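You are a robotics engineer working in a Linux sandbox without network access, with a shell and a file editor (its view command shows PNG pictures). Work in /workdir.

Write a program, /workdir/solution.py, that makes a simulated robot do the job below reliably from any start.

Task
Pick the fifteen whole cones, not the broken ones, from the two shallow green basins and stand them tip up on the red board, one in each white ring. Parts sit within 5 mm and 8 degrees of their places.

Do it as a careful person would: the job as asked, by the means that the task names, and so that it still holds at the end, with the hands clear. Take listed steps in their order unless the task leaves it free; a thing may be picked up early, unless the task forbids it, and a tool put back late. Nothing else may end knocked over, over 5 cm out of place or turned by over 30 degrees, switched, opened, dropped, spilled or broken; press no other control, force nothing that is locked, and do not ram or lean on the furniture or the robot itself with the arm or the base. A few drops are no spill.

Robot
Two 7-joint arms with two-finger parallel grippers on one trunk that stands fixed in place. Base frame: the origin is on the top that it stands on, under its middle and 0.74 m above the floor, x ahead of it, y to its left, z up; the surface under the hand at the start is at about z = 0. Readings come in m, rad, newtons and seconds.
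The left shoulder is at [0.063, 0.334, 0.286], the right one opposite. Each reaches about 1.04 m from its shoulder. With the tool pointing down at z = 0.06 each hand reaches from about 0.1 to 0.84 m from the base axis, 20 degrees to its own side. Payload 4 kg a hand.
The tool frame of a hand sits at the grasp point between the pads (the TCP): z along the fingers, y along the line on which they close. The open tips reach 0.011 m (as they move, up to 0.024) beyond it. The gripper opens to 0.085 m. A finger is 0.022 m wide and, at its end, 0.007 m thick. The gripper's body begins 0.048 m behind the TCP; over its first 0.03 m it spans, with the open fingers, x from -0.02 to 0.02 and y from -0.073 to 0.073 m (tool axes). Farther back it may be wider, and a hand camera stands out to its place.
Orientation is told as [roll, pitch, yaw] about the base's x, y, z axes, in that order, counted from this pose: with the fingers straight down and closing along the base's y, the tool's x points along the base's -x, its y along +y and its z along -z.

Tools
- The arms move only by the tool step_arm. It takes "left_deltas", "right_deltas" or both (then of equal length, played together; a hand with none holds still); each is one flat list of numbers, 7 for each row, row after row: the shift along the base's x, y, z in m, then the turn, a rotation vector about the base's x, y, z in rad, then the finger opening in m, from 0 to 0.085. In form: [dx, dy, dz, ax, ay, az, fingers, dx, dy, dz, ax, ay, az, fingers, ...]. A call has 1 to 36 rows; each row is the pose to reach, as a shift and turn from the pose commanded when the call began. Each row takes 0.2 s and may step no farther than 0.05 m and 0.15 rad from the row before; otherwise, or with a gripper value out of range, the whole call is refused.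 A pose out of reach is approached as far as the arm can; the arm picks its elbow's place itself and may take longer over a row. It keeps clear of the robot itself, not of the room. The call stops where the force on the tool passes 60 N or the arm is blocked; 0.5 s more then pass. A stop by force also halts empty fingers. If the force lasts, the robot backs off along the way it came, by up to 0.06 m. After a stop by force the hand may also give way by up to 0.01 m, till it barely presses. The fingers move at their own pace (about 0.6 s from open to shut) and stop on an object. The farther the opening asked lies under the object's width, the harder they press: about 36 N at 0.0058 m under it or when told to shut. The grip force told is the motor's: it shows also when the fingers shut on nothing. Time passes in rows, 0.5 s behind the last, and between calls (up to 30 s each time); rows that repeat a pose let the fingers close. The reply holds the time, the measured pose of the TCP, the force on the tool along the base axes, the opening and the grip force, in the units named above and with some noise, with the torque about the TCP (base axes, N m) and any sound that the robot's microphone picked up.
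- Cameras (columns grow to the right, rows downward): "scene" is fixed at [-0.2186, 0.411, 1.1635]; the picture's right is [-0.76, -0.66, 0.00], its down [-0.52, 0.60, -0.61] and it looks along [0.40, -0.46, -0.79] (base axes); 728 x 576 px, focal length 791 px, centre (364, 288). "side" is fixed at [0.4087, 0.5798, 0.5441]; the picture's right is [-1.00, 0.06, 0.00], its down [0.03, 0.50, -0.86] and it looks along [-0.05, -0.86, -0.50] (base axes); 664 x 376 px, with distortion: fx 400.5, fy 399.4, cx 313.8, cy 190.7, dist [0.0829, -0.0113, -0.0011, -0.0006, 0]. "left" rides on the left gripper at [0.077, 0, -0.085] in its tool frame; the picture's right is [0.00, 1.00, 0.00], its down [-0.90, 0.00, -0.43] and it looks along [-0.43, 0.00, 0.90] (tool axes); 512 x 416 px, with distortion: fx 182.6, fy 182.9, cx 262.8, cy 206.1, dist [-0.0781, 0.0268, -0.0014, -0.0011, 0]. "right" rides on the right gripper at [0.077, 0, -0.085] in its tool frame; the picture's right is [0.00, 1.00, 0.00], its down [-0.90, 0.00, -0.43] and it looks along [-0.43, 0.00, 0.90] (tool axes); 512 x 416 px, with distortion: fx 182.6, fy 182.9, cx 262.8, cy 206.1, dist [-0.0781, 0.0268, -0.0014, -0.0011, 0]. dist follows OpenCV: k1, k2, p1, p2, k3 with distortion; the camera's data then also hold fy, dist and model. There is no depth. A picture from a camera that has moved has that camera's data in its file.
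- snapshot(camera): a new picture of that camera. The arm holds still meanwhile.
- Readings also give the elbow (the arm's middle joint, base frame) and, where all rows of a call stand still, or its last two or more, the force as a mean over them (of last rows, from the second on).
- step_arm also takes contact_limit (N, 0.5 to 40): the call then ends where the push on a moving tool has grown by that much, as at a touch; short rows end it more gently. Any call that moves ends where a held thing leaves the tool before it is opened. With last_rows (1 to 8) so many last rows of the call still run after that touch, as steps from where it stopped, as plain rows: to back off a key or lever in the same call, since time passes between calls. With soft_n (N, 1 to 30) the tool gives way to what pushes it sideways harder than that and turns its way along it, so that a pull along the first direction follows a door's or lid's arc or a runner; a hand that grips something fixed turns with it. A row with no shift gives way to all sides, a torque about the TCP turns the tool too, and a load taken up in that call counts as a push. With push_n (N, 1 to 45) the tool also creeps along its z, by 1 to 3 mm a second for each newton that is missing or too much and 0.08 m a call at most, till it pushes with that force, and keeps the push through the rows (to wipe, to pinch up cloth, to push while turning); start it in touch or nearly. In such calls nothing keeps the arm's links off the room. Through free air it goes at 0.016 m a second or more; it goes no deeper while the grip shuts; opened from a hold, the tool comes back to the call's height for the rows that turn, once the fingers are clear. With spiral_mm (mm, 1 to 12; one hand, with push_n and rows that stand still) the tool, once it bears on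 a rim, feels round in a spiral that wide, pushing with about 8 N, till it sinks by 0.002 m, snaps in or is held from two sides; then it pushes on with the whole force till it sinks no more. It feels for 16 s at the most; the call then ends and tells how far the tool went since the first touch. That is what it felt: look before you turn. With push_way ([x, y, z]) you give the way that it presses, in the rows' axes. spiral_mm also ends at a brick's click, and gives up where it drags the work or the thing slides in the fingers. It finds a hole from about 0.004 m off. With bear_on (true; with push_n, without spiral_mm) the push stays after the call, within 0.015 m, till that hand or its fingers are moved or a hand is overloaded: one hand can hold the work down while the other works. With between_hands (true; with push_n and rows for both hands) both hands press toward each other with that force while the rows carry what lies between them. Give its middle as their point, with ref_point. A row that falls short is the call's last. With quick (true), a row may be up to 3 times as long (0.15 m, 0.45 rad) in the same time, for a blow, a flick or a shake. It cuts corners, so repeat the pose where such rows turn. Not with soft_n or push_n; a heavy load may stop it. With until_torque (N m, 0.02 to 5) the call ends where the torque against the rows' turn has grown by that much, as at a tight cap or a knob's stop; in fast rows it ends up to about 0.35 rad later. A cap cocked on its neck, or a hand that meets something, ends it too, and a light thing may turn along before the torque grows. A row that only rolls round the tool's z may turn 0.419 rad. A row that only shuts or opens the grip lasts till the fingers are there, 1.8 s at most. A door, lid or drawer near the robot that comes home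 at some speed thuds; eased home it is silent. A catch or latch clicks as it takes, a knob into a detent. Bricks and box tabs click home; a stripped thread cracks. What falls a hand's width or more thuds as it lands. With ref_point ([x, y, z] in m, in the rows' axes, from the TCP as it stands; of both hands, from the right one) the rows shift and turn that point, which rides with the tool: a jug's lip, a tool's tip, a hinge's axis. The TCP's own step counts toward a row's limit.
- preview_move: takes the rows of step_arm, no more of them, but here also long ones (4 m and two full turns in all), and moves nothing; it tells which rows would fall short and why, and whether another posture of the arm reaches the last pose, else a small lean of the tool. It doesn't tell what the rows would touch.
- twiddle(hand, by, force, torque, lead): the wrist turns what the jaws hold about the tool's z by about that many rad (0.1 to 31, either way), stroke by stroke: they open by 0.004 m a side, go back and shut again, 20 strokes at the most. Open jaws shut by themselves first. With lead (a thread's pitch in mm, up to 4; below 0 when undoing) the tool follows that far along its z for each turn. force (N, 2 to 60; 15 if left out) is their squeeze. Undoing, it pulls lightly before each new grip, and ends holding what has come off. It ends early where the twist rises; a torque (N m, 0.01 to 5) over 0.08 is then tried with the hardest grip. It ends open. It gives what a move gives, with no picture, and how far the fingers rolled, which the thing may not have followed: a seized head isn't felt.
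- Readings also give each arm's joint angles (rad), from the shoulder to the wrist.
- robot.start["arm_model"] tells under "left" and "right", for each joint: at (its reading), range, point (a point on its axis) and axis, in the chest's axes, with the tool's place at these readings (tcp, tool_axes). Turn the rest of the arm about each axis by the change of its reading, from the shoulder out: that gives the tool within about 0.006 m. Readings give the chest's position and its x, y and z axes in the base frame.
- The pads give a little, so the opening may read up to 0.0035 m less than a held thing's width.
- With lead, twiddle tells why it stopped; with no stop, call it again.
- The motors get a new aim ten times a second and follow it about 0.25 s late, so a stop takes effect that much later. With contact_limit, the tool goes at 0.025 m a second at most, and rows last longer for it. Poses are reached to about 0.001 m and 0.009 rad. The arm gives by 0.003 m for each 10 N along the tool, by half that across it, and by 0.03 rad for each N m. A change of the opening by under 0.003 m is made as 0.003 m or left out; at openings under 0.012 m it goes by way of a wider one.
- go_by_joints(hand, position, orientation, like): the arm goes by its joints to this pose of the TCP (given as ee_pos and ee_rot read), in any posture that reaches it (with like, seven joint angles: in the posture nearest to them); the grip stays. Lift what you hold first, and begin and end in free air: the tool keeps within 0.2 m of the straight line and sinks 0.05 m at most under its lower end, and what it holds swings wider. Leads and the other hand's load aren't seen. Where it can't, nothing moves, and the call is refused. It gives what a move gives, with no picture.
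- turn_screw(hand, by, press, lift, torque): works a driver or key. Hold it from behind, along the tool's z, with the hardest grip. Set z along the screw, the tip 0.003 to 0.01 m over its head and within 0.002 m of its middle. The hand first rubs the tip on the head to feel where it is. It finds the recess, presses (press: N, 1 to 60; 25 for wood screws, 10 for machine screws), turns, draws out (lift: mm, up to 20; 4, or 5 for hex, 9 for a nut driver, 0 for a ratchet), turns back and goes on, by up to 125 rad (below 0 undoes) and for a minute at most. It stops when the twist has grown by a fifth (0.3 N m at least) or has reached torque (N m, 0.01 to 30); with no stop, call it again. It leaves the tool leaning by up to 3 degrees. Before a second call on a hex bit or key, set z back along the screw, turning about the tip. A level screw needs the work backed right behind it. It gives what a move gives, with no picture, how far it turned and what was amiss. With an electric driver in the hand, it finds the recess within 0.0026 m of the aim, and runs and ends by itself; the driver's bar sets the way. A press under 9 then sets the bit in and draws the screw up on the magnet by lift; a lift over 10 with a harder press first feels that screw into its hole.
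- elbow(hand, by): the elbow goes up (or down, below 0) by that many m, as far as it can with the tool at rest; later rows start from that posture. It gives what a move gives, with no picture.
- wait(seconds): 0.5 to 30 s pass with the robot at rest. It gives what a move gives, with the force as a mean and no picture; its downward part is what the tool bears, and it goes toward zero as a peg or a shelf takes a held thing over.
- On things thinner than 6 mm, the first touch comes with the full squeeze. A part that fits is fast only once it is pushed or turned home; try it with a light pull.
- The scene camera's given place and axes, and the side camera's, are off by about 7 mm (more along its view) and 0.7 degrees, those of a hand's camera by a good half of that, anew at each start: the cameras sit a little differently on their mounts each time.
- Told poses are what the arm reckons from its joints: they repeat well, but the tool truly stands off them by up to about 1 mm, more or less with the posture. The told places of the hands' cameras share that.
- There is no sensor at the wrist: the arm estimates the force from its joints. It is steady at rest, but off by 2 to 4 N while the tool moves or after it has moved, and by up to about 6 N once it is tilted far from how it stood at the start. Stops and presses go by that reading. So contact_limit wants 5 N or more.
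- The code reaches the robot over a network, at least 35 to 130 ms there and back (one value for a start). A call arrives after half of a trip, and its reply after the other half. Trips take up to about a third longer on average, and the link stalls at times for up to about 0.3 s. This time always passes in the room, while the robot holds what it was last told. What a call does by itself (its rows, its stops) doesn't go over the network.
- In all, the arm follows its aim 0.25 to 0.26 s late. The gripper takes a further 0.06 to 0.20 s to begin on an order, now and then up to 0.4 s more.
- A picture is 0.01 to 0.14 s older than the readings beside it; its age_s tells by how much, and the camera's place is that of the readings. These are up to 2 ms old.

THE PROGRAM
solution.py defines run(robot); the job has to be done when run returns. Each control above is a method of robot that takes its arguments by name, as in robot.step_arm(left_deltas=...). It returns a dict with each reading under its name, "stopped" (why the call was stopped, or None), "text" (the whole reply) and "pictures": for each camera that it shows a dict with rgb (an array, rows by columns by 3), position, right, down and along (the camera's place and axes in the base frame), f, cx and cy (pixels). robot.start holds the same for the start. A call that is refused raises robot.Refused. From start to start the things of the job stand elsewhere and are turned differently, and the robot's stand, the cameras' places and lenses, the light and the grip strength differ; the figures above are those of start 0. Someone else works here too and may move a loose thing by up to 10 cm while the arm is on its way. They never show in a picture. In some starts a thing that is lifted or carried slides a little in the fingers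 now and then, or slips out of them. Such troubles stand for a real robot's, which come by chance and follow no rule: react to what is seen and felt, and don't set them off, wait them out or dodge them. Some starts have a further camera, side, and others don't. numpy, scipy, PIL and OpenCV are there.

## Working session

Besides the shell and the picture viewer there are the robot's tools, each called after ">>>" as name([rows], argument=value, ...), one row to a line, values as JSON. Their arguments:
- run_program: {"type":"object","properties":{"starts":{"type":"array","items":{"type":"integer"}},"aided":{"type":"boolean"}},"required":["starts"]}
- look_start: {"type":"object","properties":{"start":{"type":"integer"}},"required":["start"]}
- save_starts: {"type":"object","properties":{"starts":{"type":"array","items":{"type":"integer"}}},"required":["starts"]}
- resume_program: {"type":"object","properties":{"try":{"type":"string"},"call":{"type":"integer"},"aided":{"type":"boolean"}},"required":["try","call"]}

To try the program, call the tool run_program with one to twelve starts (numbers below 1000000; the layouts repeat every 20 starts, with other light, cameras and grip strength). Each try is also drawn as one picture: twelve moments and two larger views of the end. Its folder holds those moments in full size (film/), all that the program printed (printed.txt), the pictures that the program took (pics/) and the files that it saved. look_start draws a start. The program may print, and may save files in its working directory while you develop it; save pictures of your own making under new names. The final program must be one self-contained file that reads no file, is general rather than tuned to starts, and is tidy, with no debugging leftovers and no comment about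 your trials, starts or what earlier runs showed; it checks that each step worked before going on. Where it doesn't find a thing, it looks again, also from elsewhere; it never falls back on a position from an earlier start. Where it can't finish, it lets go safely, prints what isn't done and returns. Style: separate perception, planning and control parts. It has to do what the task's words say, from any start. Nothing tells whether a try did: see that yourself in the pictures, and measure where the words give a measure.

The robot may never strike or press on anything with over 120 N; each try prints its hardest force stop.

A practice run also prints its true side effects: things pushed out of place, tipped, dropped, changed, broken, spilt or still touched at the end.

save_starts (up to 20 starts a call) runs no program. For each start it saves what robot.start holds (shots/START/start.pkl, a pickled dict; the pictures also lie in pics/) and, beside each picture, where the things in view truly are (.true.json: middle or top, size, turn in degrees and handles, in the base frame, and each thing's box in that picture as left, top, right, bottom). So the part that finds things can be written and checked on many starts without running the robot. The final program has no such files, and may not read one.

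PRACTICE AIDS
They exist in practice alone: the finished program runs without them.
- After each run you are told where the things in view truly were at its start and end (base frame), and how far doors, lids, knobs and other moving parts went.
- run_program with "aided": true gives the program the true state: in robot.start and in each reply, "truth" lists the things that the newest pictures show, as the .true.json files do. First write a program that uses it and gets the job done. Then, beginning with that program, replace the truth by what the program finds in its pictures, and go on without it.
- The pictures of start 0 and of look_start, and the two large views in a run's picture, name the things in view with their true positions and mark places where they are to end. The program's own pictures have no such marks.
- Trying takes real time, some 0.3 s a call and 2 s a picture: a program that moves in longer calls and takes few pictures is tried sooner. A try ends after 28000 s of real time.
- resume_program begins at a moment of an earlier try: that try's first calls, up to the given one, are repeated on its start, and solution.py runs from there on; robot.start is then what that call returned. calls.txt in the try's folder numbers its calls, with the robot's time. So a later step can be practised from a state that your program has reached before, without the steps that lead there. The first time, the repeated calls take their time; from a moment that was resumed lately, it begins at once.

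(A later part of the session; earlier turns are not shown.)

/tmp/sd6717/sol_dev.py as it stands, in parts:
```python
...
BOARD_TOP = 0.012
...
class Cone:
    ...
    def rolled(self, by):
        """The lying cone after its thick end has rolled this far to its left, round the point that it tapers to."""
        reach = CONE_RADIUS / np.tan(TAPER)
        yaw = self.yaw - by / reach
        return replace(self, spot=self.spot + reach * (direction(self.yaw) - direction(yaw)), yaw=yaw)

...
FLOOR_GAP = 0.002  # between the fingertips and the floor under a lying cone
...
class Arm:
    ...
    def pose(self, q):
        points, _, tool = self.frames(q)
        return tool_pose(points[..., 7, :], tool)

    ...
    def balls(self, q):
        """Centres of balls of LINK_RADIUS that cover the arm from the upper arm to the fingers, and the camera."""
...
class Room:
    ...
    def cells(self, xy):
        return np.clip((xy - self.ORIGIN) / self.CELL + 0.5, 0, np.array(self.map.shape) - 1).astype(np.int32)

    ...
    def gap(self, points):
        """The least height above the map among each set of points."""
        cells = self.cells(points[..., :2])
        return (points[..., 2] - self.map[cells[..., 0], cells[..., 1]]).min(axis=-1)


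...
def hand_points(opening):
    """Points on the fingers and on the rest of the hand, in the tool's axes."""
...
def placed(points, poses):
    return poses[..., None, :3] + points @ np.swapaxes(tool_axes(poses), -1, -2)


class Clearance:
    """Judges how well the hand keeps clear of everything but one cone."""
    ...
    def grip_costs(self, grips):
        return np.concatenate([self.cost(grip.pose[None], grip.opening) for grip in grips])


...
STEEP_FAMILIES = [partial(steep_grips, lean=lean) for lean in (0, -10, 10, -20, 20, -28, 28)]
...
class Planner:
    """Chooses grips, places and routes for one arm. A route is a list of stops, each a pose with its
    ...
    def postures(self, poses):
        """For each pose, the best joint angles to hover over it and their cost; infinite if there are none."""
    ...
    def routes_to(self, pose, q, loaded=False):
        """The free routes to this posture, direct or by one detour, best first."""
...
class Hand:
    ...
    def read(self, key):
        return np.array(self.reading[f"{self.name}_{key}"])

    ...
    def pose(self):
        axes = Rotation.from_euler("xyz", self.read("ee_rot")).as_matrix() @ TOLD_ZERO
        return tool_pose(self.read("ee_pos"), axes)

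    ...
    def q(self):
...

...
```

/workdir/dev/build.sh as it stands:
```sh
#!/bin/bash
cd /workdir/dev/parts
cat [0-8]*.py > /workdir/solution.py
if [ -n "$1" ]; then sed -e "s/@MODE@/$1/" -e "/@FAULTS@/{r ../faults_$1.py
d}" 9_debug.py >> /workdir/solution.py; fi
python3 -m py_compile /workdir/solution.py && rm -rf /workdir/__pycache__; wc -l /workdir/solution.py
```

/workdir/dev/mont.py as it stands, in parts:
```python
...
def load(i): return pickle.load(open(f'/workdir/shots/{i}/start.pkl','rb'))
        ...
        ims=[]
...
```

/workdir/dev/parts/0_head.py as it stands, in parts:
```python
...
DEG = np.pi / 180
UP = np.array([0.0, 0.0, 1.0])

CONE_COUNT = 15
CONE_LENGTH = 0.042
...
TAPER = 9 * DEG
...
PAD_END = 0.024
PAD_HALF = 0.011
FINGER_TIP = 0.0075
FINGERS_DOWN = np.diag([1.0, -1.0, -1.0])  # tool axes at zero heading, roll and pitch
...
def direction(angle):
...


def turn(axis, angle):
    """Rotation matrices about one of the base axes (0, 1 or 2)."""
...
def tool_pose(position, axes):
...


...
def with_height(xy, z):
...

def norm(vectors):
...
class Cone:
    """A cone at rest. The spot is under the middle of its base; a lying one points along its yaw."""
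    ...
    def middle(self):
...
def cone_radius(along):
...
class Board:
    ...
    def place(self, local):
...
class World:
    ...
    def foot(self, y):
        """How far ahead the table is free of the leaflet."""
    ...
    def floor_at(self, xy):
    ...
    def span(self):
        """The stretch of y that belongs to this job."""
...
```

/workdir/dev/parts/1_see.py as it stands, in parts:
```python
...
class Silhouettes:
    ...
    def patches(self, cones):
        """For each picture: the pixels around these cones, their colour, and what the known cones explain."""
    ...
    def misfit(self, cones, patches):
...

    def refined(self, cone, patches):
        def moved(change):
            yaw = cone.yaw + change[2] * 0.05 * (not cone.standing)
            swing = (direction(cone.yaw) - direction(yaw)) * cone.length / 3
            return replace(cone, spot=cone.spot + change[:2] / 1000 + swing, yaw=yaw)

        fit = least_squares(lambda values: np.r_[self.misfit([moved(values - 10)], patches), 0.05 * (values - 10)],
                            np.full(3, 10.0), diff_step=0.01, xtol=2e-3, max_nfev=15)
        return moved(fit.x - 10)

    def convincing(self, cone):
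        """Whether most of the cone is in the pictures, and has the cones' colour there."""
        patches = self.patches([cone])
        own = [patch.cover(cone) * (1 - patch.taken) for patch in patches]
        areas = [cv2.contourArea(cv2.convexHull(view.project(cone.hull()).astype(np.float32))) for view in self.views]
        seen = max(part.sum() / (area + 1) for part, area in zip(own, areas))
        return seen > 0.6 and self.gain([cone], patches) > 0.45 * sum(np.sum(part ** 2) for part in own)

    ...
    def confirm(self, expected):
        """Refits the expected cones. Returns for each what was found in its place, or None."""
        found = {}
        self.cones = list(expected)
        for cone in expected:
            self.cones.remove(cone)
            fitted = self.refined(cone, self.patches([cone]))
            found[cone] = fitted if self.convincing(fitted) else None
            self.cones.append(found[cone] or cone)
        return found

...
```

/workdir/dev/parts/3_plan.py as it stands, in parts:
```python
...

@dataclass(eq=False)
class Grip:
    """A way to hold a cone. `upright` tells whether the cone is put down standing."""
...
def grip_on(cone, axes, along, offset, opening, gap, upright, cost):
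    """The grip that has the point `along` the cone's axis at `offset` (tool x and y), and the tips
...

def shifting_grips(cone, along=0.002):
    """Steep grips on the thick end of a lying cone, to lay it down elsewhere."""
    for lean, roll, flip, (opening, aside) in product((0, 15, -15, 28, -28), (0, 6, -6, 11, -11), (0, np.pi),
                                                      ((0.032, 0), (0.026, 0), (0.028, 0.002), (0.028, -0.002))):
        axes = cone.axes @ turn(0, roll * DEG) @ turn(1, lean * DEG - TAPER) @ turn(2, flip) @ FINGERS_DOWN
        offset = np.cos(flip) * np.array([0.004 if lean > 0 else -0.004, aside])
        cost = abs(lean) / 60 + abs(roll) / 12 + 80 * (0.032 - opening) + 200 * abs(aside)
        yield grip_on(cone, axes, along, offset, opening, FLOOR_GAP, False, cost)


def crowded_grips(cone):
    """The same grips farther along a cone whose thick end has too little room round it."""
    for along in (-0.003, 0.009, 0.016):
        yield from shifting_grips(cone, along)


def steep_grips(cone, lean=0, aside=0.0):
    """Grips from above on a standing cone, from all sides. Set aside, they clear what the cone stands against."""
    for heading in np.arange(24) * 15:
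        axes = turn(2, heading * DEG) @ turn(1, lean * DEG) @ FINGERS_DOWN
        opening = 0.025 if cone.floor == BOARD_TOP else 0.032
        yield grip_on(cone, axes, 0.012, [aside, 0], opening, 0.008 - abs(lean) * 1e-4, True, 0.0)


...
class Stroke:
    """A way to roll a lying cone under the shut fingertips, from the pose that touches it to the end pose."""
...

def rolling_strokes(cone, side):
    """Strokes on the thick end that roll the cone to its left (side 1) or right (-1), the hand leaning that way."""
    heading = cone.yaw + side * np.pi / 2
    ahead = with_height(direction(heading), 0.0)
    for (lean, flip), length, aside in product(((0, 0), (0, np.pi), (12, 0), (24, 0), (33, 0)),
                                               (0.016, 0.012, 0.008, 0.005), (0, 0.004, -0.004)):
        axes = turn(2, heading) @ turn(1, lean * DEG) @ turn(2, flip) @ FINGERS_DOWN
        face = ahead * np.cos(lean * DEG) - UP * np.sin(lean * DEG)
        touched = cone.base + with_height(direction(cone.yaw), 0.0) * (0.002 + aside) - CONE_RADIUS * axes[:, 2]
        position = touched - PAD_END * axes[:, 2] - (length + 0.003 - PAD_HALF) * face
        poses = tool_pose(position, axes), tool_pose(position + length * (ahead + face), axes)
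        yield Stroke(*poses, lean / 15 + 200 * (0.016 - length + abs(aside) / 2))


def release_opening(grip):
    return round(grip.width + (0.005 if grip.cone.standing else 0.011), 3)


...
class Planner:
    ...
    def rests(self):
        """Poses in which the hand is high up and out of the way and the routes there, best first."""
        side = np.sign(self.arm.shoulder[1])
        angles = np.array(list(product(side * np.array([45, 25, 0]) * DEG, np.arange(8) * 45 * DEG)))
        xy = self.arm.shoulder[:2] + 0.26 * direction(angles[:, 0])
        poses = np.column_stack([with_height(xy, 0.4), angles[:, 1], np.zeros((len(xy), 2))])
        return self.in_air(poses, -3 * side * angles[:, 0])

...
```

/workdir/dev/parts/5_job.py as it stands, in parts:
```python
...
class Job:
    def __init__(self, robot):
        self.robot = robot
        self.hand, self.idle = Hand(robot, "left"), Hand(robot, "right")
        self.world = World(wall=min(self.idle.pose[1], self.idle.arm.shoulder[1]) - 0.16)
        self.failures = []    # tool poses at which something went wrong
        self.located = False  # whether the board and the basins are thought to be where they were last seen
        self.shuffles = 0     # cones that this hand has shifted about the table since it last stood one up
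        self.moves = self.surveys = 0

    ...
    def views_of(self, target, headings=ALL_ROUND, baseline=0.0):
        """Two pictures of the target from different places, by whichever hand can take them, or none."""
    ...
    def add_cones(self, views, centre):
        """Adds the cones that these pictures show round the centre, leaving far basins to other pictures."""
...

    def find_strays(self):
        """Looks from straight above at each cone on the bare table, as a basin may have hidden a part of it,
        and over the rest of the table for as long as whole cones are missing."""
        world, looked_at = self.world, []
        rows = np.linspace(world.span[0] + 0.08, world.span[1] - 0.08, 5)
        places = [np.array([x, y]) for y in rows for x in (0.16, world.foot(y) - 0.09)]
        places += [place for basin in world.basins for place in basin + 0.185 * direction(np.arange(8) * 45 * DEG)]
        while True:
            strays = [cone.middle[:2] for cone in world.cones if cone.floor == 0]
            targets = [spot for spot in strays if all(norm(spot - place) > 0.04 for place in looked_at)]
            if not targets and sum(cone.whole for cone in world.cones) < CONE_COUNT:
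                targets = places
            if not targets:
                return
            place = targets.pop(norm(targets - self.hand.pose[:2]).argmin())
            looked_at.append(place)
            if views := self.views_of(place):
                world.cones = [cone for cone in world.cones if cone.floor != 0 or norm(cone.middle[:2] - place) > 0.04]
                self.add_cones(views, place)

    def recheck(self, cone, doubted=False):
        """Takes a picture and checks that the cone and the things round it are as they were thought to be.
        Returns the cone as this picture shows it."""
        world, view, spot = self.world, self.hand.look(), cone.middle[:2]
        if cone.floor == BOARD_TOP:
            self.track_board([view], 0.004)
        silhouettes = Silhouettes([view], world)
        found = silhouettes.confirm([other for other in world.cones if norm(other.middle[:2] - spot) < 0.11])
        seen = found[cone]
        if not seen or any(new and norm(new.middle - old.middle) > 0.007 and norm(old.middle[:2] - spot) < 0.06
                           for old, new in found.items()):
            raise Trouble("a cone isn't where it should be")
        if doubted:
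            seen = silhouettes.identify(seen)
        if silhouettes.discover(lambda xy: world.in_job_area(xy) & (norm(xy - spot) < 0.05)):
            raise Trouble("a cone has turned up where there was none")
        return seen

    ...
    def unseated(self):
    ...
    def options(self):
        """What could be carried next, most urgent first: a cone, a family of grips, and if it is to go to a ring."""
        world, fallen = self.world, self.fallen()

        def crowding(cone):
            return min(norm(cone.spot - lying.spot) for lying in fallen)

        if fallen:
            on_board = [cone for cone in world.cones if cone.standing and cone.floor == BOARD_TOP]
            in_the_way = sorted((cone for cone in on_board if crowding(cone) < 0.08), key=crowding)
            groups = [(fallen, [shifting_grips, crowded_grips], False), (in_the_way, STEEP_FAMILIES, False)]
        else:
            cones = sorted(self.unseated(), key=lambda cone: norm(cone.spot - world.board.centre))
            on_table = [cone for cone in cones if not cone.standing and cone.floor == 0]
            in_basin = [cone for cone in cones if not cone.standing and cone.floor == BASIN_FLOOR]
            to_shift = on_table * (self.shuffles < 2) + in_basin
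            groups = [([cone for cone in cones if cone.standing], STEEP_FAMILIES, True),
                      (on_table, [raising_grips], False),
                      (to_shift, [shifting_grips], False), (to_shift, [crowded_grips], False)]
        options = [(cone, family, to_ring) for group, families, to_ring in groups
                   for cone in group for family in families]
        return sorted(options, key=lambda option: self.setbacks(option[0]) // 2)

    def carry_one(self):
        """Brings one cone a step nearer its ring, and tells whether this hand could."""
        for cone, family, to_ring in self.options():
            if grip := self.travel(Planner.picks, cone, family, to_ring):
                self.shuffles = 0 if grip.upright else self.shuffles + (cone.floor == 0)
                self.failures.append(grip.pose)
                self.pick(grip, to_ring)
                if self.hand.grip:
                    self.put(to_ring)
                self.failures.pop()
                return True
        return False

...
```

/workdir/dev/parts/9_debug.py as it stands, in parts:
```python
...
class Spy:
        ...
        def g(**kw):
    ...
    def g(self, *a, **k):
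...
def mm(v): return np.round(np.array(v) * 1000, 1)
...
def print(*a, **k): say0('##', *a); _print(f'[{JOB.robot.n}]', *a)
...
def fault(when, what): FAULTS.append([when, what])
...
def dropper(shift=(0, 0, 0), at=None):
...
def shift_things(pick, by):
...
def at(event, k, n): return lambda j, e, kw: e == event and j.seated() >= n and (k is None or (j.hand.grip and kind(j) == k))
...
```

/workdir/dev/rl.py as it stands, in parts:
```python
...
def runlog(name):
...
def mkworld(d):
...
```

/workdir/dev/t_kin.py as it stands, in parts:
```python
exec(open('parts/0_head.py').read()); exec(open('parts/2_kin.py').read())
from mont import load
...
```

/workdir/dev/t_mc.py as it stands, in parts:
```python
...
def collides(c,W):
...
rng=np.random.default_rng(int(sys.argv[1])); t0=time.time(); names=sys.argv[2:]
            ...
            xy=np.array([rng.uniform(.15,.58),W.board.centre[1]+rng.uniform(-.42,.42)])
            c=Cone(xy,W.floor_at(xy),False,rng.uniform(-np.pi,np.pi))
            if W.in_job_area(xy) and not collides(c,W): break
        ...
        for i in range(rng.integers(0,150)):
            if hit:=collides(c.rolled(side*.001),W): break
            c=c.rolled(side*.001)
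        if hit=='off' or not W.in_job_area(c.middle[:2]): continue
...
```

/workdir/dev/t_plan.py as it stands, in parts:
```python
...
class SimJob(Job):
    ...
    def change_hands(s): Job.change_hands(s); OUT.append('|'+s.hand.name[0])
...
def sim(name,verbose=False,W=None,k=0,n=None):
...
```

View /workdir/dev/sheet.png

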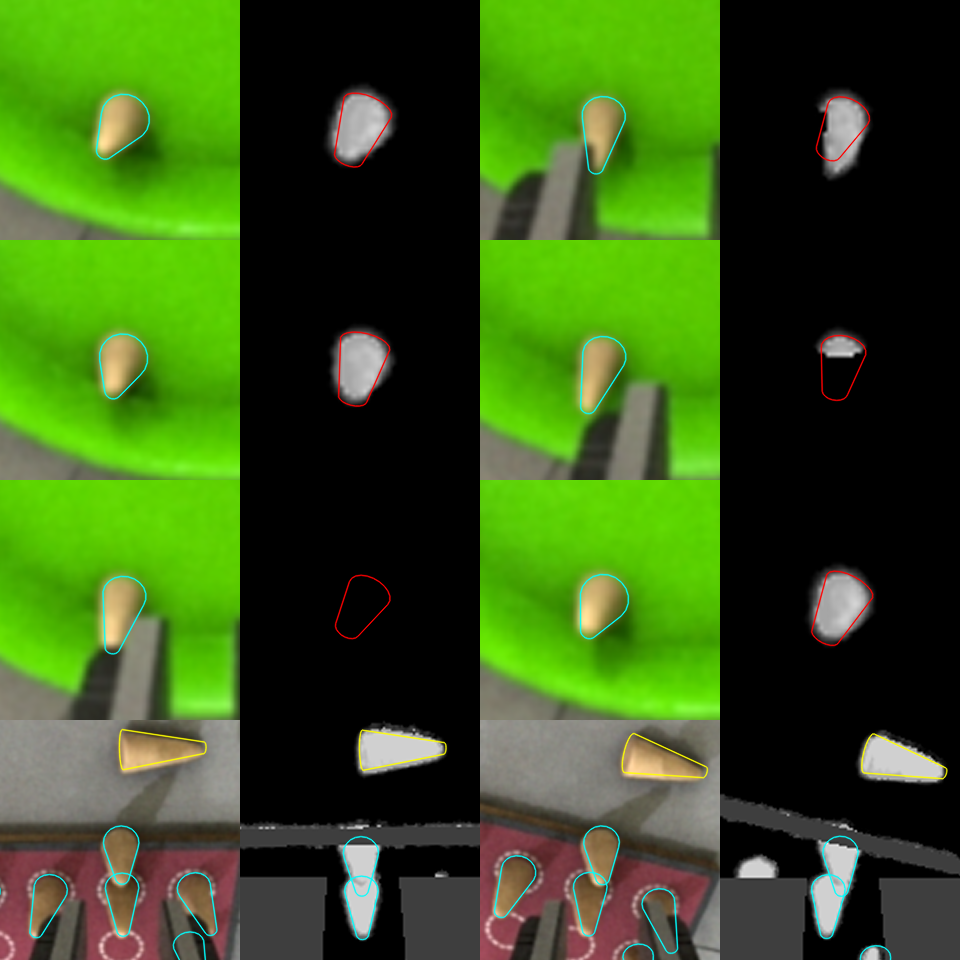

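```bash
cd /workdir/dev; export OMP_NUM_THREADS=1; python3 - <<'E'
p='parts/1_see.py'; s=open(p).read()
a=s.index("    def refined"); b=s.index("    def convincing")
s=s[:a]+'''    def refined(self, cone, patches, stiffness=0.05):
        """The cone shifted and turned to suit the pictures. The stiffness (per mm) holds it near its place."""
        def moved(change):
            yaw = cone.yaw + change[2] * 0.05 * (not cone.standing)
            swing = (direction(cone.yaw) - direction(yaw)) * cone.length / 3
            return replace(cone, spot=cone.spot + change[:2] / 1000 + swing, yaw=yaw)

        def misses(values):
            return np.r_[self.misfit([moved(values - start)], patches), stiffness * (values - start)]

        start = np.full(3, 10.0)  # away from zero, as the solver's steps are relative
        return moved(least_squares(misses, start, diff_step=0.01, xtol=2e-3, max_nfev=15).x - start)

'''+s[b:]
s=s.replace("fitted = self.refined(cone, self.patches([cone]))","fitted = self.refined(cone, self.patches([cone]), stiffness=0.7)")
open(p,'w').write(s)

p='parts/5_job.py'; s=open(p).read()
a=s.index("    def find_strays"); b=s.index("    def recheck")
s=s[:a]+'''    def look_closer(self, place):
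        """Finds the cones at this place anew, from straight above."""
        world = self.world
        if views := self.views_of(place, baseline=self.surveys * 50 * DEG):
            world.cones = [cone for cone in world.cones
                           if norm(cone.middle[:2] - place) > 0.04 or cone.floor != world.floor_at(place)]
            self.add_cones(views, place)

    def find_strays(self):
        """Looks closer at each cone on the bare table, as a basin may have hidden a part of it. For as long as
        whole cones are missing, looks closer at those that seem broken and then over the rest of the table."""
        world, looked_at = self.world, []
        rows = np.linspace(world.span[0] + 0.08, world.span[1] - 0.08, 5)
        elsewhere = [np.array([x, y]) for y in rows for x in (0.16, world.foot(y) - 0.09)]
        elsewhere += [place for basin in world.basins for place in basin + 0.185 * direction(EIGHT_WAYS)]

        def unseen(places):
            return [place for place in places if all(norm(place - old) > 0.03 for old in looked_at)]

        while True:
            places = unseen(cone.middle[:2] for cone in world.cones if cone.floor == 0)
            if sum(cone.whole for cone in world.cones) < CONE_COUNT:
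                places = places or unseen(cone.middle[:2] for cone in world.cones if not cone.whole) or unseen(elsewhere)
            if not places:
                return
            looked_at.append(min(places, key=lambda place: norm(place - self.hand.pose[:2])))
            self.look_closer(looked_at[-1])

'''+s[b:]
open(p,'w').write(s)

p='parts/0_head.py'; s=open(p).read()
s=s.replace("UP = np.array([0.0, 0.0, 1.0])\n","UP = np.array([0.0, 0.0, 1.0])\nEIGHT_WAYS = np.arange(8) * 45 * DEG\n")
open(p,'w').write(s)

p='parts/3_plan.py'; s=open(p).read()
s=s.replace("np.arange(8) * 45 * DEG","EIGHT_WAYS")
a=s.index("def shifting_grips"); b=s.index("def steep_grips")
s=s[:a]+'''def shifting_grips(cone, along=0.002):
    """Steep grips on the thick end of a lying cone, to lay it down elsewhere."""
    widest = round(2 * cone_radius(max(along - 0.012, 0)) + 0.013, 3)
    for lean, roll, flip, (less, aside) in product((0, 15, -15, 28, -28), (0, 6, -6, 11, -11), (0, np.pi),
                                                   ((0, 0), (0.006, 0), (0.004, 0.002), (0.004, -0.002))):
        axes = cone.axes @ turn(0, roll * DEG) @ turn(1, lean * DEG - TAPER) @ turn(2, flip) @ FINGERS_DOWN
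        offset = np.cos(flip) * np.array([0.004 if lean > 0 else -0.004, aside])
        cost = abs(lean) / 60 + abs(roll) / 12 + 80 * less + 200 * abs(aside) + 60 * abs(along - 0.002)
        yield grip_on(cone, axes, along, offset, widest - less, FLOOR_GAP, False, cost)


def crowded_grips(cone):
    """The same grips farther along a cone whose thick end has too little room round it."""
    for along in (-0.003, 0.009, 0.016, 0.023, 0.03):
        yield from shifting_grips(cone, along)


'''+s[b:]
a=s.index("def rolling_strokes"); b=s.index("def release_opening")
s=s[:a]+'''def rolling_strokes(cone, side):
    """Strokes that roll the cone to its left (side 1) or right (-1), the hand leaning that way."""
    heading = cone.yaw + side * np.pi / 2
    ahead = with_height(direction(heading), 0.0)
    for (lean, flip), length, along in product(((0, 0), (0, np.pi), (12, 0), (24, 0), (33, 0)),
                                               (0.012, 0.008, 0.005), (0.002, 0.006, -0.002, 0.014, 0.022)):
        axes = turn(2, heading) @ turn(1, lean * DEG) @ turn(2, flip) @ FINGERS_DOWN
        face = ahead * np.cos(lean * DEG) - UP * np.sin(lean * DEG)
        radius = cone_radius(max(along - FINGER_TIP, 0))
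        touched = with_height(cone.spot + along * direction(cone.yaw), cone.floor + radius) - radius * axes[:, 2]
        position = touched - PAD_END * axes[:, 2] - (length + 0.003 - PAD_HALF) * face
        poses = tool_pose(position, axes), tool_pose(position + length * (ahead + face), axes)
        yield Stroke(*poses, lean / 15 + 200 * (0.012 - length) + 100 * abs(along - 0.002))


'''+s[b:]
open(p,'w').write(s)
E
cat > t4.py <<'E'
from t_plan import *
print(sim('019_start69',True,k=-1))
c=Cone(np.array([.3,0]),0.,False,0.)
for a in (-.003,.002,.009,.016,.023,.03):
    G=[g for g in shifting_grips(c,a) if g]; print(a,len(G),{(round(g.opening,4),round(g.width,4)) for g in G if abs(g.pose[4])<.01})
E
python3 t4.py
```

```text
('', [])
-0.003 152 {(np.float64(0.026), np.float64(0.019)), (np.float64(0.032), np.float64(0.019)), (np.float64(0.028), np.float64(0.019))}
0.002 104 {(np.float64(0.026), np.float64(0.019)), (np.float64(0.032), np.float64(0.019)), (np.float64(0.028), np.float64(0.019))}
0.009 68 {(np.float64(0.032), np.float64(0.0185)), (np.float64(0.028), np.float64(0.0184)), (np.float64(0.026), np.float64(0.019)), (np.float64(0.028), np.float64(0.0188)), (np.float64(0.026), np.float64(0.0185)), (np.float64(0.032), np.float64(0.0184)), (np.float64(0.028), np.float64(0.0185)), (np.float64(0.028), np.float64(0.019)), (np.float64(0.032), np.float64(0.0188)), (np.float64(0.026), np.float64(0.0184)), (np.float64(0.032), np.float64(0.019)), (np.float64(0.026), np.float64(0.0188))}
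0.016 40 {(np.float64(0.025), np.float64(0.0161)), (np.float64(0.031), np.float64(0.0187)), (np.float64(0.027), np.float64(0.0161)), (np.float64(0.025), np.float64(0.0163)), (np.float64(0.025), np.float64(0.0187)), (np.float64(0.027), np.float64(0.0163)), (np.float64(0.031), np.float64(0.0161)), (np.float64(0.027), np.float64(0.0187)), (np.float64(0.031), np.float64(0.0163))}
0.023 8 {(np.float64(0.025), np.float64(0.0139)), (np.float64(0.023), np.float64(0.0139)), (np.float64(0.029), np.float64(0.0139))}
0.03 8 {(np.float64(0.026), np.float64(0.0117)), (np.float64(0.02), np.float64(0.0117)), (np.float64(0.022), np.float64(0.0117))}
```

```bash
cd /workdir/dev; export OMP_NUM_THREADS=1; cat > t4.py <<'E'
from t_plan import *
L=runlog('019_start69'); W=mkworld([e for e in L if e['kind']=='look'][-1]['world'])
k=min(W.cones,key=lambda c:norm(c.spot-[.348,-.188])); W.cones.remove(k); W.cones.append(Cone(np.array([.348,-.188]),.004,True))
print(sim('019_start69',True,W=W,k=-1))
E
python3 t4.py;  N="014_start31 014_start32 014_start33 014_start34 014_start37 014_start38 014_start39 014_start42 014_start43 014_start44 016_start45 016_start46 017_start47 017_start48 017_start49 017_start60 018_start61"; sed -i 's/540/500/g' t_mc.py; (timeout 555 python3 t_mc.py 3 $N > o1.txt 2>&1 &); timeout 555 python3 t_mc.py 4 $N > o2.txt 2>&1; cat o1.txt o2.txt | awk '{print $1,$4,$5}' | sort | uniq -c; grep -h -v ^ok o1.txt o2.txt | grep -v " basin 0.0 " | cut -c5-130
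```

```text
right roll [ 414.  -654.3] [-10.   0.  24.] 4.4
right roll [ 407.3 -652.7] [-1.  0. -0.] 2.8
right roll [ 416.  -672.1] [ 8.  0. -0.] 0.8
right T [ 425.7 -672.1] 107 [105.  11.   0.] 1.64
right R [ 460. -530.] 270 [ 90.   0. -58.] 0.0
right S [ 460. -530.] 255 [ 0. -0. -0.] 0.0
('|l|ro|l|ro|l|ro.|l|r|l|r', [([348.0, -188.0], 0, True, 0.004)])
      7 FAIL None 0.0
      1 FAIL None 0.004
     12 FAIL basin 0.0
      3 FAIL cone 0.0
      1 FAIL leaf 0.0
      1 FAIL wall 0.004
    102 ok None 0.0
     57 ok None 0.004
      7 ok None 0.012
      1 ok basin 0.0
      5 ok board 0.0
     14 ok cone 0.0
     11 ok cone 0.004
      4 ok cone 0.012
     10 ok leaf 0.0
     18 ok wall 0.004
 014_start44 5 None 0.0 [68.8, -6.0] 296 rel [-276.4, 353.9] foot 461 basin 268 |l|r 2
 014_start33 0 None 0.0 [201.0, -501.7] 17 rel [-144.5, -242.3] foot 340 basin 172 |l|r 2
 014_start39 11 None 0.0 [152.5, -381.9] 241 rel [-192.1, -321.5] foot 423 basin 186 |l|r 3
 014_start38 5 cone 0.0 [238.9, -649.4] -79 rel [-55.7, -389.0] foot 257 basin 138 |l|r 3
 017_start47 14 None 0.0 [291.1, 165.1] -64 rel [-53.8, 424.8] foot 241 basin 154 |l|r 3
 017_start47 12 None 0.004 [166.6, 98.8] 4 rel [-178.4, 358.5] foot 365 basin 107 |l|r 2
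 017_start48 14 leaf 0.0 [477.8, -389.1] 99 rel [182.6, 20.8] foot 7 basin 350 |l|ro|l|r 5
 017_start48 9 cone 0.0 [435.2, -696.0] -40 rel [140.0, -286.1] foot 50 basin 150 |l|r 2
 017_start47 11 cone 0.0 [160.4, 153.7] -10 rel [-184.5, 413.4] foot 372 basin 155 |l|r 3
 014_start31 7 wall 0.004 [397.1, -560.1] 118 rel [52.3, -250.5] foot 147 basin 111 |l|r 2
 014_start34 12 None 0.0 [479.1, -582.9] 221 rel [184.8, -322.5] foot 37 basin 158 |l|r 2
 014_start34 3 None 0.0 [472.1, -580.7] 40 rel [177.7, -320.3] foot 44 basin 151 |l|r 3
 014_start33 14 None 0.0 [234.4, -501.2] 151 rel [-111.1, -241.8] foot 306 basin 144 |l|r 3
```

```bash
cd /workdir/dev; export OMP_NUM_THREADS=1; cat > t4.py <<'E'
from t_plan import *
L=runlog('019_start69'); W=mkworld([e for e in L if e['kind']=='look'][-1]['world']); e=[e for e in L if e['kind']=='world'][-1]
k=min(W.cones,key=lambda c:norm(c.spot-[.348,-.188])); W.cones.remove(k); c=Cone(np.array([.348,-.188]),.004,True); W.cones.append(c)
J=SimJob(load(9),e['q'],e['hand'],W); print([mm(norm(b-c.spot)) for b in W.basins])
for rep in range(2):
    h=J.hand; P=Planner(h.arm,h.q,W,J.idle.arm.balls(J.idle.q)); cl=Clearance(W,c)
    for fam in STEEP_FAMILIES:
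        G=[g for g in fam(c) if g]; poses=np.array([g.pose for g in G]); q,aw=P.postures(poses); gc=cl.grip_costs(G)
        ok=np.flatnonzero(np.isfinite(aw+gc)); print(h.name,fam.keywords,len(G),'reach',np.isfinite(aw).sum(),'room',np.isfinite(gc).sum(),'both',len(ok),'routes',[len(P.routes_to(poses[i],q[i],False)) for i in ok[:6]])
        for i in ok[:1]:
            O=copy(P); O.q=q[i]; print('  places',[(mm(t.spot).tolist(),round(t.yaw/DEG)) for t,r in islice(O.places(G[i],True,cl),2)])
    J.change_hands()
E
python3 t4.py
```

```text
[np.float64(552.5), np.float64(110.3)]
right {'lean': 0} 24 reach 24 room 0 both 0 routes []
right {'lean': -10} 24 reach 24 room 0 both 0 routes []
right {'lean': 10} 24 reach 24 room 0 both 0 routes []
right {'lean': -20} 24 reach 18 room 0 both 0 routes []
right {'lean': 20} 24 reach 18 room 0 both 0 routes []Traceback (most recent call last):
  File "/workdir/dev/t4.py", line 8, in <module>
    G=[g for g in fam(c) if g]; poses=np.array([g.pose for g in G]); q,aw=P.postures(poses); gc=cl.grip_costs(G)
                                                                          ~~~~~~~~~~^^^^^^^
  File "/tmp/sd6786/sol_dev.py", line 1027, in postures
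    q, fine = self.arm.posture(np.stack([hovering(poses), poses])[:, :, None], self.SWIVELS)
                                         ~~~~~~~~^^^^^^^
  File "/tmp/sd6786/sol_dev.py", line 985, in hovering
    return at_height(pose, np.maximum(pose[..., 2], HOVER))
                                      ~~~~^^^^^^^^
IndexError: index 2 is out of bounds for axis 0 with size 0
```

```bash
cd /workdir/dev; export OMP_NUM_THREADS=1; sed -i 's/for fam in STEEP_FAMILIES:/for fam in STEEP_FAMILIES[7:]:/' t4.py; python3 t4.py
```

```text
[np.float64(552.5), np.float64(110.3)]
right {'aside': 0.005} 24 reach 24 room 0 both 0 routes []
right {'aside': -0.005} 24 reach 24 room 0 both 0 routes []
left {'aside': 0.005} 24 reach 24 room 0 both 0 routes []
left {'aside': -0.005} 24 reach 24 room 0 both 0 routes []
```

```bash
cd /workdir/dev; export OMP_NUM_THREADS=1; cat >> t4.py <<'E'
print([(mm(k.spot).tolist(),k.whole) for k in W.cones if norm(k.spot-c.spot)<.1])
for fam in STEEP_FAMILIES[7:8]:
    G=[g for g in fam(c) if g]; poses=np.array([g.pose for g in G]); f,b=hand_points(G[0].opening)
    print(mm(cl.wide.gap(placed(b,poses))),mm(cl.tight.gap(placed(f,poses))))
    P=placed(f,poses[1]); cells=cl.tight.cells(P[:,:2]); d=P[:,2]-cl.tight.map[cells[:,0],cells[:,1]]; i=d.argmin(); print(mm(f[i]),mm(P[i]),mm(norm(P[i,:2]-W.basins[1])),mm(d[i]))
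E
python3 t4.py | tail -6
```

```text
left {'aside': -0.005} 24 reach 24 room 0 both 0 routes []
[([348.0, -188.0], True)]
[28. 28. 28. 28. 28. 28. 28. 28. 28. 28. 28. 28. 28. 28. 28. 28. 28. 28.
 28. 28. 28. 28. 28. 28.] [-31.  -31.  -31.  -31.  -31.  -31.  -31.  -31.  -31.  -31.  -31.  -31.
 -31.  -31.  -31.  -31.  -31.  -25.5  -8.3  -3.7 -24.  -31.  -31.  -31. ]
[-11.  16.  24.] [ 336.7 -207.6   12. ] 128.5 -31.0
```

```bash
cd /workdir/dev; export OMP_NUM_THREADS=1; python3 - <<'E'
p='parts/3_plan.py'; s=open(p).read()
a=s.index("def steep_grips"); b=s.index("@dataclass(eq=False)\nclass Stroke")
s=s[:a]+'''def steep_grips(cone, lean, aside):
    """Grips from above on a standing cone, from all sides. Set aside, they clear what the cone stands against."""
    opening = 0.025 if cone.floor == BOARD_TOP or aside else 0.032
    gap = 0.008 - abs(lean) * 1e-4
    along = gap + 0.004 + (PAD_HALF + abs(aside)) * np.sin(abs(lean) * DEG)
    for heading in np.arange(24) * 15:
        axes = turn(2, heading * DEG) @ turn(1, lean * DEG) @ FINGERS_DOWN
        yield grip_on(cone, axes, along, [aside, 0], opening, gap, True, 0.0)


STEEP_FAMILIES = [partial(steep_grips, lean=lean, aside=aside) for lean, aside in (
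    (0, 0), (-10, 0), (10, 0), (-20, 0), (20, 0), (0, 0.006), (0, -0.006), (-18, 0.005), (18, -0.005))]


'''+s[b:]
open(p,'w').write(s)
p='parts/5_job.py'; s=open(p).read()
a=s.index("            cones = sorted(self.unseated(), key"); b=s.index("        options = [(cone, family, to_ring) for")
s=s[:a]+'''            cones = sorted(self.unseated(), key=lambda cone: norm(cone.spot - world.board.centre))
            to_shift = sorted((cone for cone in cones if cone.floor or self.shuffles < 2), key=lambda cone: cone.floor)
            lying_to_shift = [cone for cone in to_shift if not cone.standing]
            groups = [([cone for cone in cones if cone.standing], STEEP_FAMILIES, True),
                      ([cone for cone in cones if not cone.standing and cone.floor == 0], [raising_grips], False),
                      (lying_to_shift, [shifting_grips], False), (lying_to_shift, [crowded_grips], False),
                      ([cone for cone in to_shift if cone.standing], STEEP_FAMILIES, False)]
'''+s[b:]
s=s.replace('''                self.shuffles = 0 if grip.upright else self.shuffles + (cone.floor == 0)
''','''                onward = to_ring or grip.upright != cone.standing
                self.shuffles = 0 if onward else self.shuffles + (cone.floor == 0)
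''')
s=s.replace("cones that this hand has shifted about the table since it last stood one up","cones that this hand has shifted about the table since it last got one further")
open(p,'w').write(s)
p='t_mc.py'; s=open(p).read()
s=s.replace("c=Cone(xy,W.floor_at(xy),False,rng.uniform(-np.pi,np.pi))","c=Cone(xy,W.floor_at(xy),bool(os.environ.get('STAND')),rng.uniform(-np.pi,np.pi))")
s=s.replace("""            if hit:=collides(c.rolled(side*.001),W): break
            c=c.rolled(side*.001)""","""            nx=replace(c,spot=c.spot+.0003*direction(c.yaw)) if c.standing else c.rolled(side*.001)
            if hit:=collides(nx,W): break
            c=nx""")
open(p,'w').write(s)
E
N="014_start31 014_start32 014_start33 014_start34 014_start37 014_start38 014_start39 014_start42 014_start43 014_start44 016_start45 016_start46 017_start47 017_start48 017_start49 017_start60 018_start61"; sed -i 's/500/300/g' t_mc.py; (STAND=1 timeout 355 python3 t_mc.py 3 $N > o1.txt 2>&1 &); STAND=1 timeout 355 python3 t_mc.py 4 $N > o2.txt 2>&1; cat o1.txt o2.txt | awk '{print $1,$4,$5}' | sort | uniq -c; grep -h -v ^ok o1.txt o2.txt | cut -c5-130
```

```text
     11 FAIL None 0.0
      1 FAIL None 0.012
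     11 FAIL basin 0.0
      1 FAIL cone 0.0
      1 FAIL cone 0.012
      3 FAIL leaf 0.0
      3 FAIL wall 0.004
    283 ok None 0.0
    177 ok None 0.004
     43 ok None 0.012
      3 ok board 0.0
     11 ok cone 0.0
      5 ok cone 0.004
      8 ok cone 0.012
     11 ok leaf 0.0
     20 ok wall 0.004
 016_start46 4 leaf 0.0 [535.7, -543.6] 22 rel [191.3, -184.1] foot 10 basin 236 |l|r 6
 014_start43 1 None 0.0 [170.1, -484.2] 74 rel [-175.6, -174.2] foot 363 basin 162 |l|r 5
 014_start39 6 None 0.0 [193.7, -487.7] -60 rel [-150.8, -427.3] foot 382 basin 177 |l|r 5
 018_start61 1 basin 0.0 [324.8, 176.7] 117 rel [-20.1, 137.1] foot 230 basin 143 |l|r 6
 016_start45 10 None 0.0 [190.5, -474.2] -126 rel [-154.7, -214.5] foot 324 basin 149 |l|r 5
 017_start60 4 basin 0.0 [385.3, -45.5] 157 rel [41.7, 214.5] foot 174 basin 143 |l|r 5
 014_start43 11 None 0.0 [170.5, -500.3] -108 rel [-175.3, -190.3] foot 363 basin 151 |l|r 5
 017_start47 14 None 0.0 [158.5, -481.2] -17 rel [-186.4, -221.5] foot 374 basin 159 |l|r 6
 014_start31 7 basin 0.0 [381.2, -715.6] -179 rel [36.4, -406.0] foot 163 basin 143 |l|r 5
 017_start60 1 basin 0.0 [421.6, 97.3] -157 rel [78.1, 357.3] foot 138 basin 143 |l|r 5
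 016_start45 6 basin 0.0 [232.3, -454.9] -35 rel [-113.0, -195.2] foot 282 basin 144 |l|r 5
 014_start33 9 basin 0.0 [178.5, -53.3] 72 rel [-167.0, 206.1] foot 362 basin 143 |l|r 6
 014_start34 13 cone 0.012 [266.0, -244.9] -102 rel [-28.4, 15.6] foot 250 basin 305 |l|r 6
 014_start34 12 None 0.0 [162.5, -541.4] -110 rel [-131.9, -281.0] foot 354 basin 161 |l|r 6
 016_start46 13 None 0.0 [245.2, -545.3] -88 rel [-99.2, -185.9] foot 300 basin 147 |l|r 6
 018_start61 13 wall 0.004 [274.2, -380.7] -122 rel [-70.7, -420.3] foot 304 basin 109 |l|r 6
 014_start34 6 wall 0.004 [205.8, 75.1] 143 rel [-88.5, 335.5] foot 310 basin 109 |l|r 6
 017_start48 6 wall 0.004 [350.8, -638.6] 80 rel [55.6, -228.7] foot 134 basin 110 |l|r 6
 014_start31 5 None 0.0 [403.8, -697.9] -56 rel [59.0, -388.2] foot 140 basin 146 |l|r 5
 014_start31 6 None 0.0 [410.6, 13.2] 136 rel [65.8, 322.8] foot 133 basin 146 |l|r 6
 017_start48 14 basin 0.0 [343.2, -228.1] -170 rel [48.0, 181.8] foot 142 basin 143 |l|r 6
 014_start43 10 None 0.0 [206.4, -460.7] 111 rel [-139.3, -150.7] foot 327 basin 157 |l|r 5
 018_start61 2 cone 0.0 [271.8, 445.6] -136 rel [-73.1, 406.0] foot 276 basin 144 |l|r 4
 018_start61 0 None 0.0 [466.2, 388.9] -150 rel [121.3, 349.3] foot 82 basin 144 |l|r 4
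 017_start49 0 basin 0.0 [193.0, -121.2] 18 rel [-152.0, 288.6] foot 375 basin 143 |l|r 5
 014_start44 0 basin 0.0 [228.7, -135.5] 36 rel [-116.5, 224.4] foot 302 basin 143 |l|r 5
 014_start37 7 leaf 0.0 [488.8, -674.4] -23 rel [193.9, -414.9] foot 9 basin 208 |l|r 6
 014_start33 3 basin 0.0 [208.7, -564.1] 3 rel [-136.8, -304.7] foot 332 basin 143 |l|r 5
 014_start32 12 None 0.012 [398.5, -288.1] 7 rel [53.2, 21.7] foot 150 basin 329 |l|r 6
 014_start32 6 leaf 0.0 [539.0, -739.4] -73 rel [193.7, -429.6] foot 10 basin 285 |l|r 5
 014_start37 4 basin 0.0 [213.7, -474.0] -58 rel [-81.2, -214.5] foot 285 basin 144 |l|r 5
```

```bash
cd /workdir; cat dev/faults_f1.py; cat > dev/faults_f2.py <<'E'
fault(at('lifted', 'S', 2), shift_things('board', (0.02, 0.07)))
fault(at('next', None, 4), shift_things('basin', (0.03, -0.08)))
fault(at('next', None, 5), shift_things('cone', (0.03, 0.03)))
fault(at('put', 'T', 7), dropper(at=lambda j: j.world.board.centre + (-0.03, 0.0), shift=(0, 0, -0.055)))
fault(at('put', 'T', 9), dropper(at=lambda j: j.world.board.centre + (0.086, 0.0), shift=(0, 0, -0.03)))
fault(at('put', 'T', 12), dropper(at=lambda j: j.world.board.centre + (-0.035, 0.06), shift=(0, 0, -0.03)))
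E
dev/build.sh f2
```

```text
fault(at('next', None, 1), shift_things('cone', (0.03, 0.02)))
fault(at('lifted', 'T', 2), dropper())
fault(at('put', 'S', 4), dropper((0.0, 0.0, 0)))
fault(at('put', 'R', 6), dropper())
fault(at('put', 'S', 8), dropper(at=lambda j: j.world.board.centre + (0.02, 0.015)))
1840 /workdir/solution.py
```

>>> run_program(starts=[63,70], aided=true)

```text
start 63: the program ran to its end; ended at 1872 s after 836 calls; force stops 0; side effects: none; picture: runs/020_start63/film.png
truly, at the start (base frame, m): whole cone middle [0.269, 0.047, 0.01], turned -74.0 degrees; whole cone middle [0.25, -0.072, 0.01], turned -105.0 degrees; whole cone middle [0.317, -0.056, 0.01], turned 2.0 degrees; whole cone middle [0.331, -0.108, 0.01], turned 15.0 degrees; whole cone middle [0.329, 0.005, 0.01], turned 130.0 degrees; whole cone middle [0.33, 0.067, 0.01], turned -6.0 degrees; whole cone middle [0.385, 0.02, 0.01], turned -89.0 degrees; whole cone middle [0.39, -0.056, 0.01], turned 52.0 degrees; whole cone middle [0.245, -0.528, 0.01], turned -41.0 degrees; whole cone middle [0.214, -0.574, 0.01], turned 167.0 degrees; whole cone middle [0.266, -0.669, 0.01], turned 58.0 degrees; whole cone middle [0.287, -0.594, 0.01], turned 83.0 degrees; whole cone middle [0.364, -0.617, 0.01], turned 149.0 degrees; whole cone middle [0.305, -0.517, 0.01], turned -89.0 degrees; whole cone middle [0.323, -0.666, 0.01], turned 81.0 degrees; broken cone middle [0.353, -0.546, 0.012], turned 70.0 degrees
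truly, at the end (base frame, m): whole cone middle [0.305, -0.271, 0.033], turned -34.0 degrees; whole cone middle [0.385, -0.309, 0.033], turned 90.0 degrees; whole cone middle [0.385, -0.23, 0.033], turned 104.0 degrees; whole cone middle [0.385, -0.389, 0.033], turned 79.0 degrees; whole cone middle [0.346, -0.23, 0.033], turned -47.0 degrees; whole cone middle [0.305, -0.351, 0.033], turned 29.0 degrees; whole cone middle [0.305, -0.311, 0.033], turned -121.0 degrees; whole cone middle [0.385, -0.349, 0.033], turned -96.0 degrees; whole cone middle [0.386, -0.27, 0.033], turned -62.0 degrees; whole cone middle [0.345, -0.269, 0.033], turned -75.0 degrees; whole cone middle [0.305, -0.23, 0.033], turned -139.0 degrees; whole cone middle [0.346, -0.39, 0.033], turned -92.0 degrees; whole cone middle [0.345, -0.349, 0.033], turned -61.0 degrees; whole cone middle [0.346, -0.309, 0.033], turned 61.0 degrees; whole cone middle [0.305, -0.389, 0.033], turned -179.0 degrees; white cone tray middle [0.27, 0.55, 0.02], turned -90.0 degrees
[129] Looking again: the board isn't where it was.
[189] Looking again: a cone isn't where it should be.
[201] Looking again: a basin isn't where it was.
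[254] Looking again: a cone isn't where it should be.
[349] Looking again: slipped (injected).
[509] Looking again: slipped (injected).
[644] Looking again: slipped (injected).
[836] Done: all 15 whole cones stand in their rings.
[836] real 1366 cpu 183 robot 1871.8 moves 56

start 70: the program ran to its end; ended at 1909 s after 868 calls; force stops 0; side effects: none; picture: runs/020_start70/film.png
truly, at the start (base frame, m): whole cone middle [0.258, 0.157, 0.01], turned -69.0 degrees; whole cone middle [0.25, 0.037, 0.01], turned -100.0 degrees; whole cone middle [0.315, 0.059, 0.01], turned 7.0 degrees; whole cone middle [0.333, 0.008, 0.01], turned 20.0 degrees; whole cone middle [0.321, 0.121, 0.01], turned 135.0 degrees; whole cone middle [0.316, 0.183, 0.01], turned -1.0 degrees; whole cone middle [0.376, 0.14, 0.01], turned -84.0 degrees; whole cone middle [0.387, 0.065, 0.01], turned 57.0 degrees; whole cone middle [0.33, -0.458, 0.01], turned -59.0 degrees; whole cone middle [0.286, -0.492, 0.01], turned 149.0 degrees; whole cone middle [0.305, -0.598, 0.01], turned 39.0 degrees; whole cone middle [0.349, -0.534, 0.01], turned 65.0 degrees; whole cone middle [0.414, -0.58, 0.01], turned 130.0 degrees; whole cone middle [0.391, -0.467, 0.01], turned -107.0 degrees; whole cone middle [0.36, -0.614, 0.01], turned 63.0 degrees; broken cone middle [0.427, -0.509, 0.012], turned 52.0 degrees
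truly, at the end (base frame, m): whole cone middle [0.305, -0.13, 0.033], turned 35.0 degrees; whole cone middle [0.344, -0.209, 0.033], turned 20.0 degrees; whole cone middle [0.345, -0.129, 0.033], turned 156.0 degrees; whole cone middle [0.384, -0.29, 0.033], turned 89.0 degrees; whole cone middle [0.345, -0.289, 0.033], turned -135.0 degrees; whole cone middle [0.305, -0.169, 0.033], turned 174.0 degrees; whole cone middle [0.345, -0.169, 0.033], turned -59.0 degrees; whole cone middle [0.384, -0.13, 0.033], turned -45.0 degrees; whole cone middle [0.386, -0.21, 0.033], turned 19.0 degrees; whole cone middle [0.385, -0.249, 0.033], turned -77.0 degrees; whole cone middle [0.305, -0.25, 0.033], turned 49.0 degrees; whole cone middle [0.345, -0.249, 0.033], turned -39.0 degrees; whole cone middle [0.305, -0.29, 0.033], turned 31.0 degrees; whole cone middle [0.384, -0.169, 0.033], turned 62.0 degrees; whole cone middle [0.305, -0.21, 0.033], turned -166.0 degrees; broken cone middle [0.276, -0.557, 0.012], turned 40.0 degrees
[56] Looking again: the right hand was stopped on its way (stopped (right hand): the held thing left the tool; the commanded pose is now the measured one).
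[109] Looking again: the right hand was stopped on its way (stopped (right hand): the held thing left the tool; the commanded pose is now the measured one).
[189] Looking again: the board isn't where it was.
[331] Looking again: a cone isn't where it should be.
[339] Looking again: a basin isn't where it was.
[402] Looking again: slipped (injected).
[574] Looking again: slipped (injected).
[602] Looking again: the right hand was stopped on its way (stopped (right hand): the held thing left the tool; the commanded pose is now the measured one).
[732] Looking again: slipped (injected).
[868] Done: all 15 whole cones stand in their rings.
[868] real 1418 cpu 225 robot 1909.1 moves 60
```

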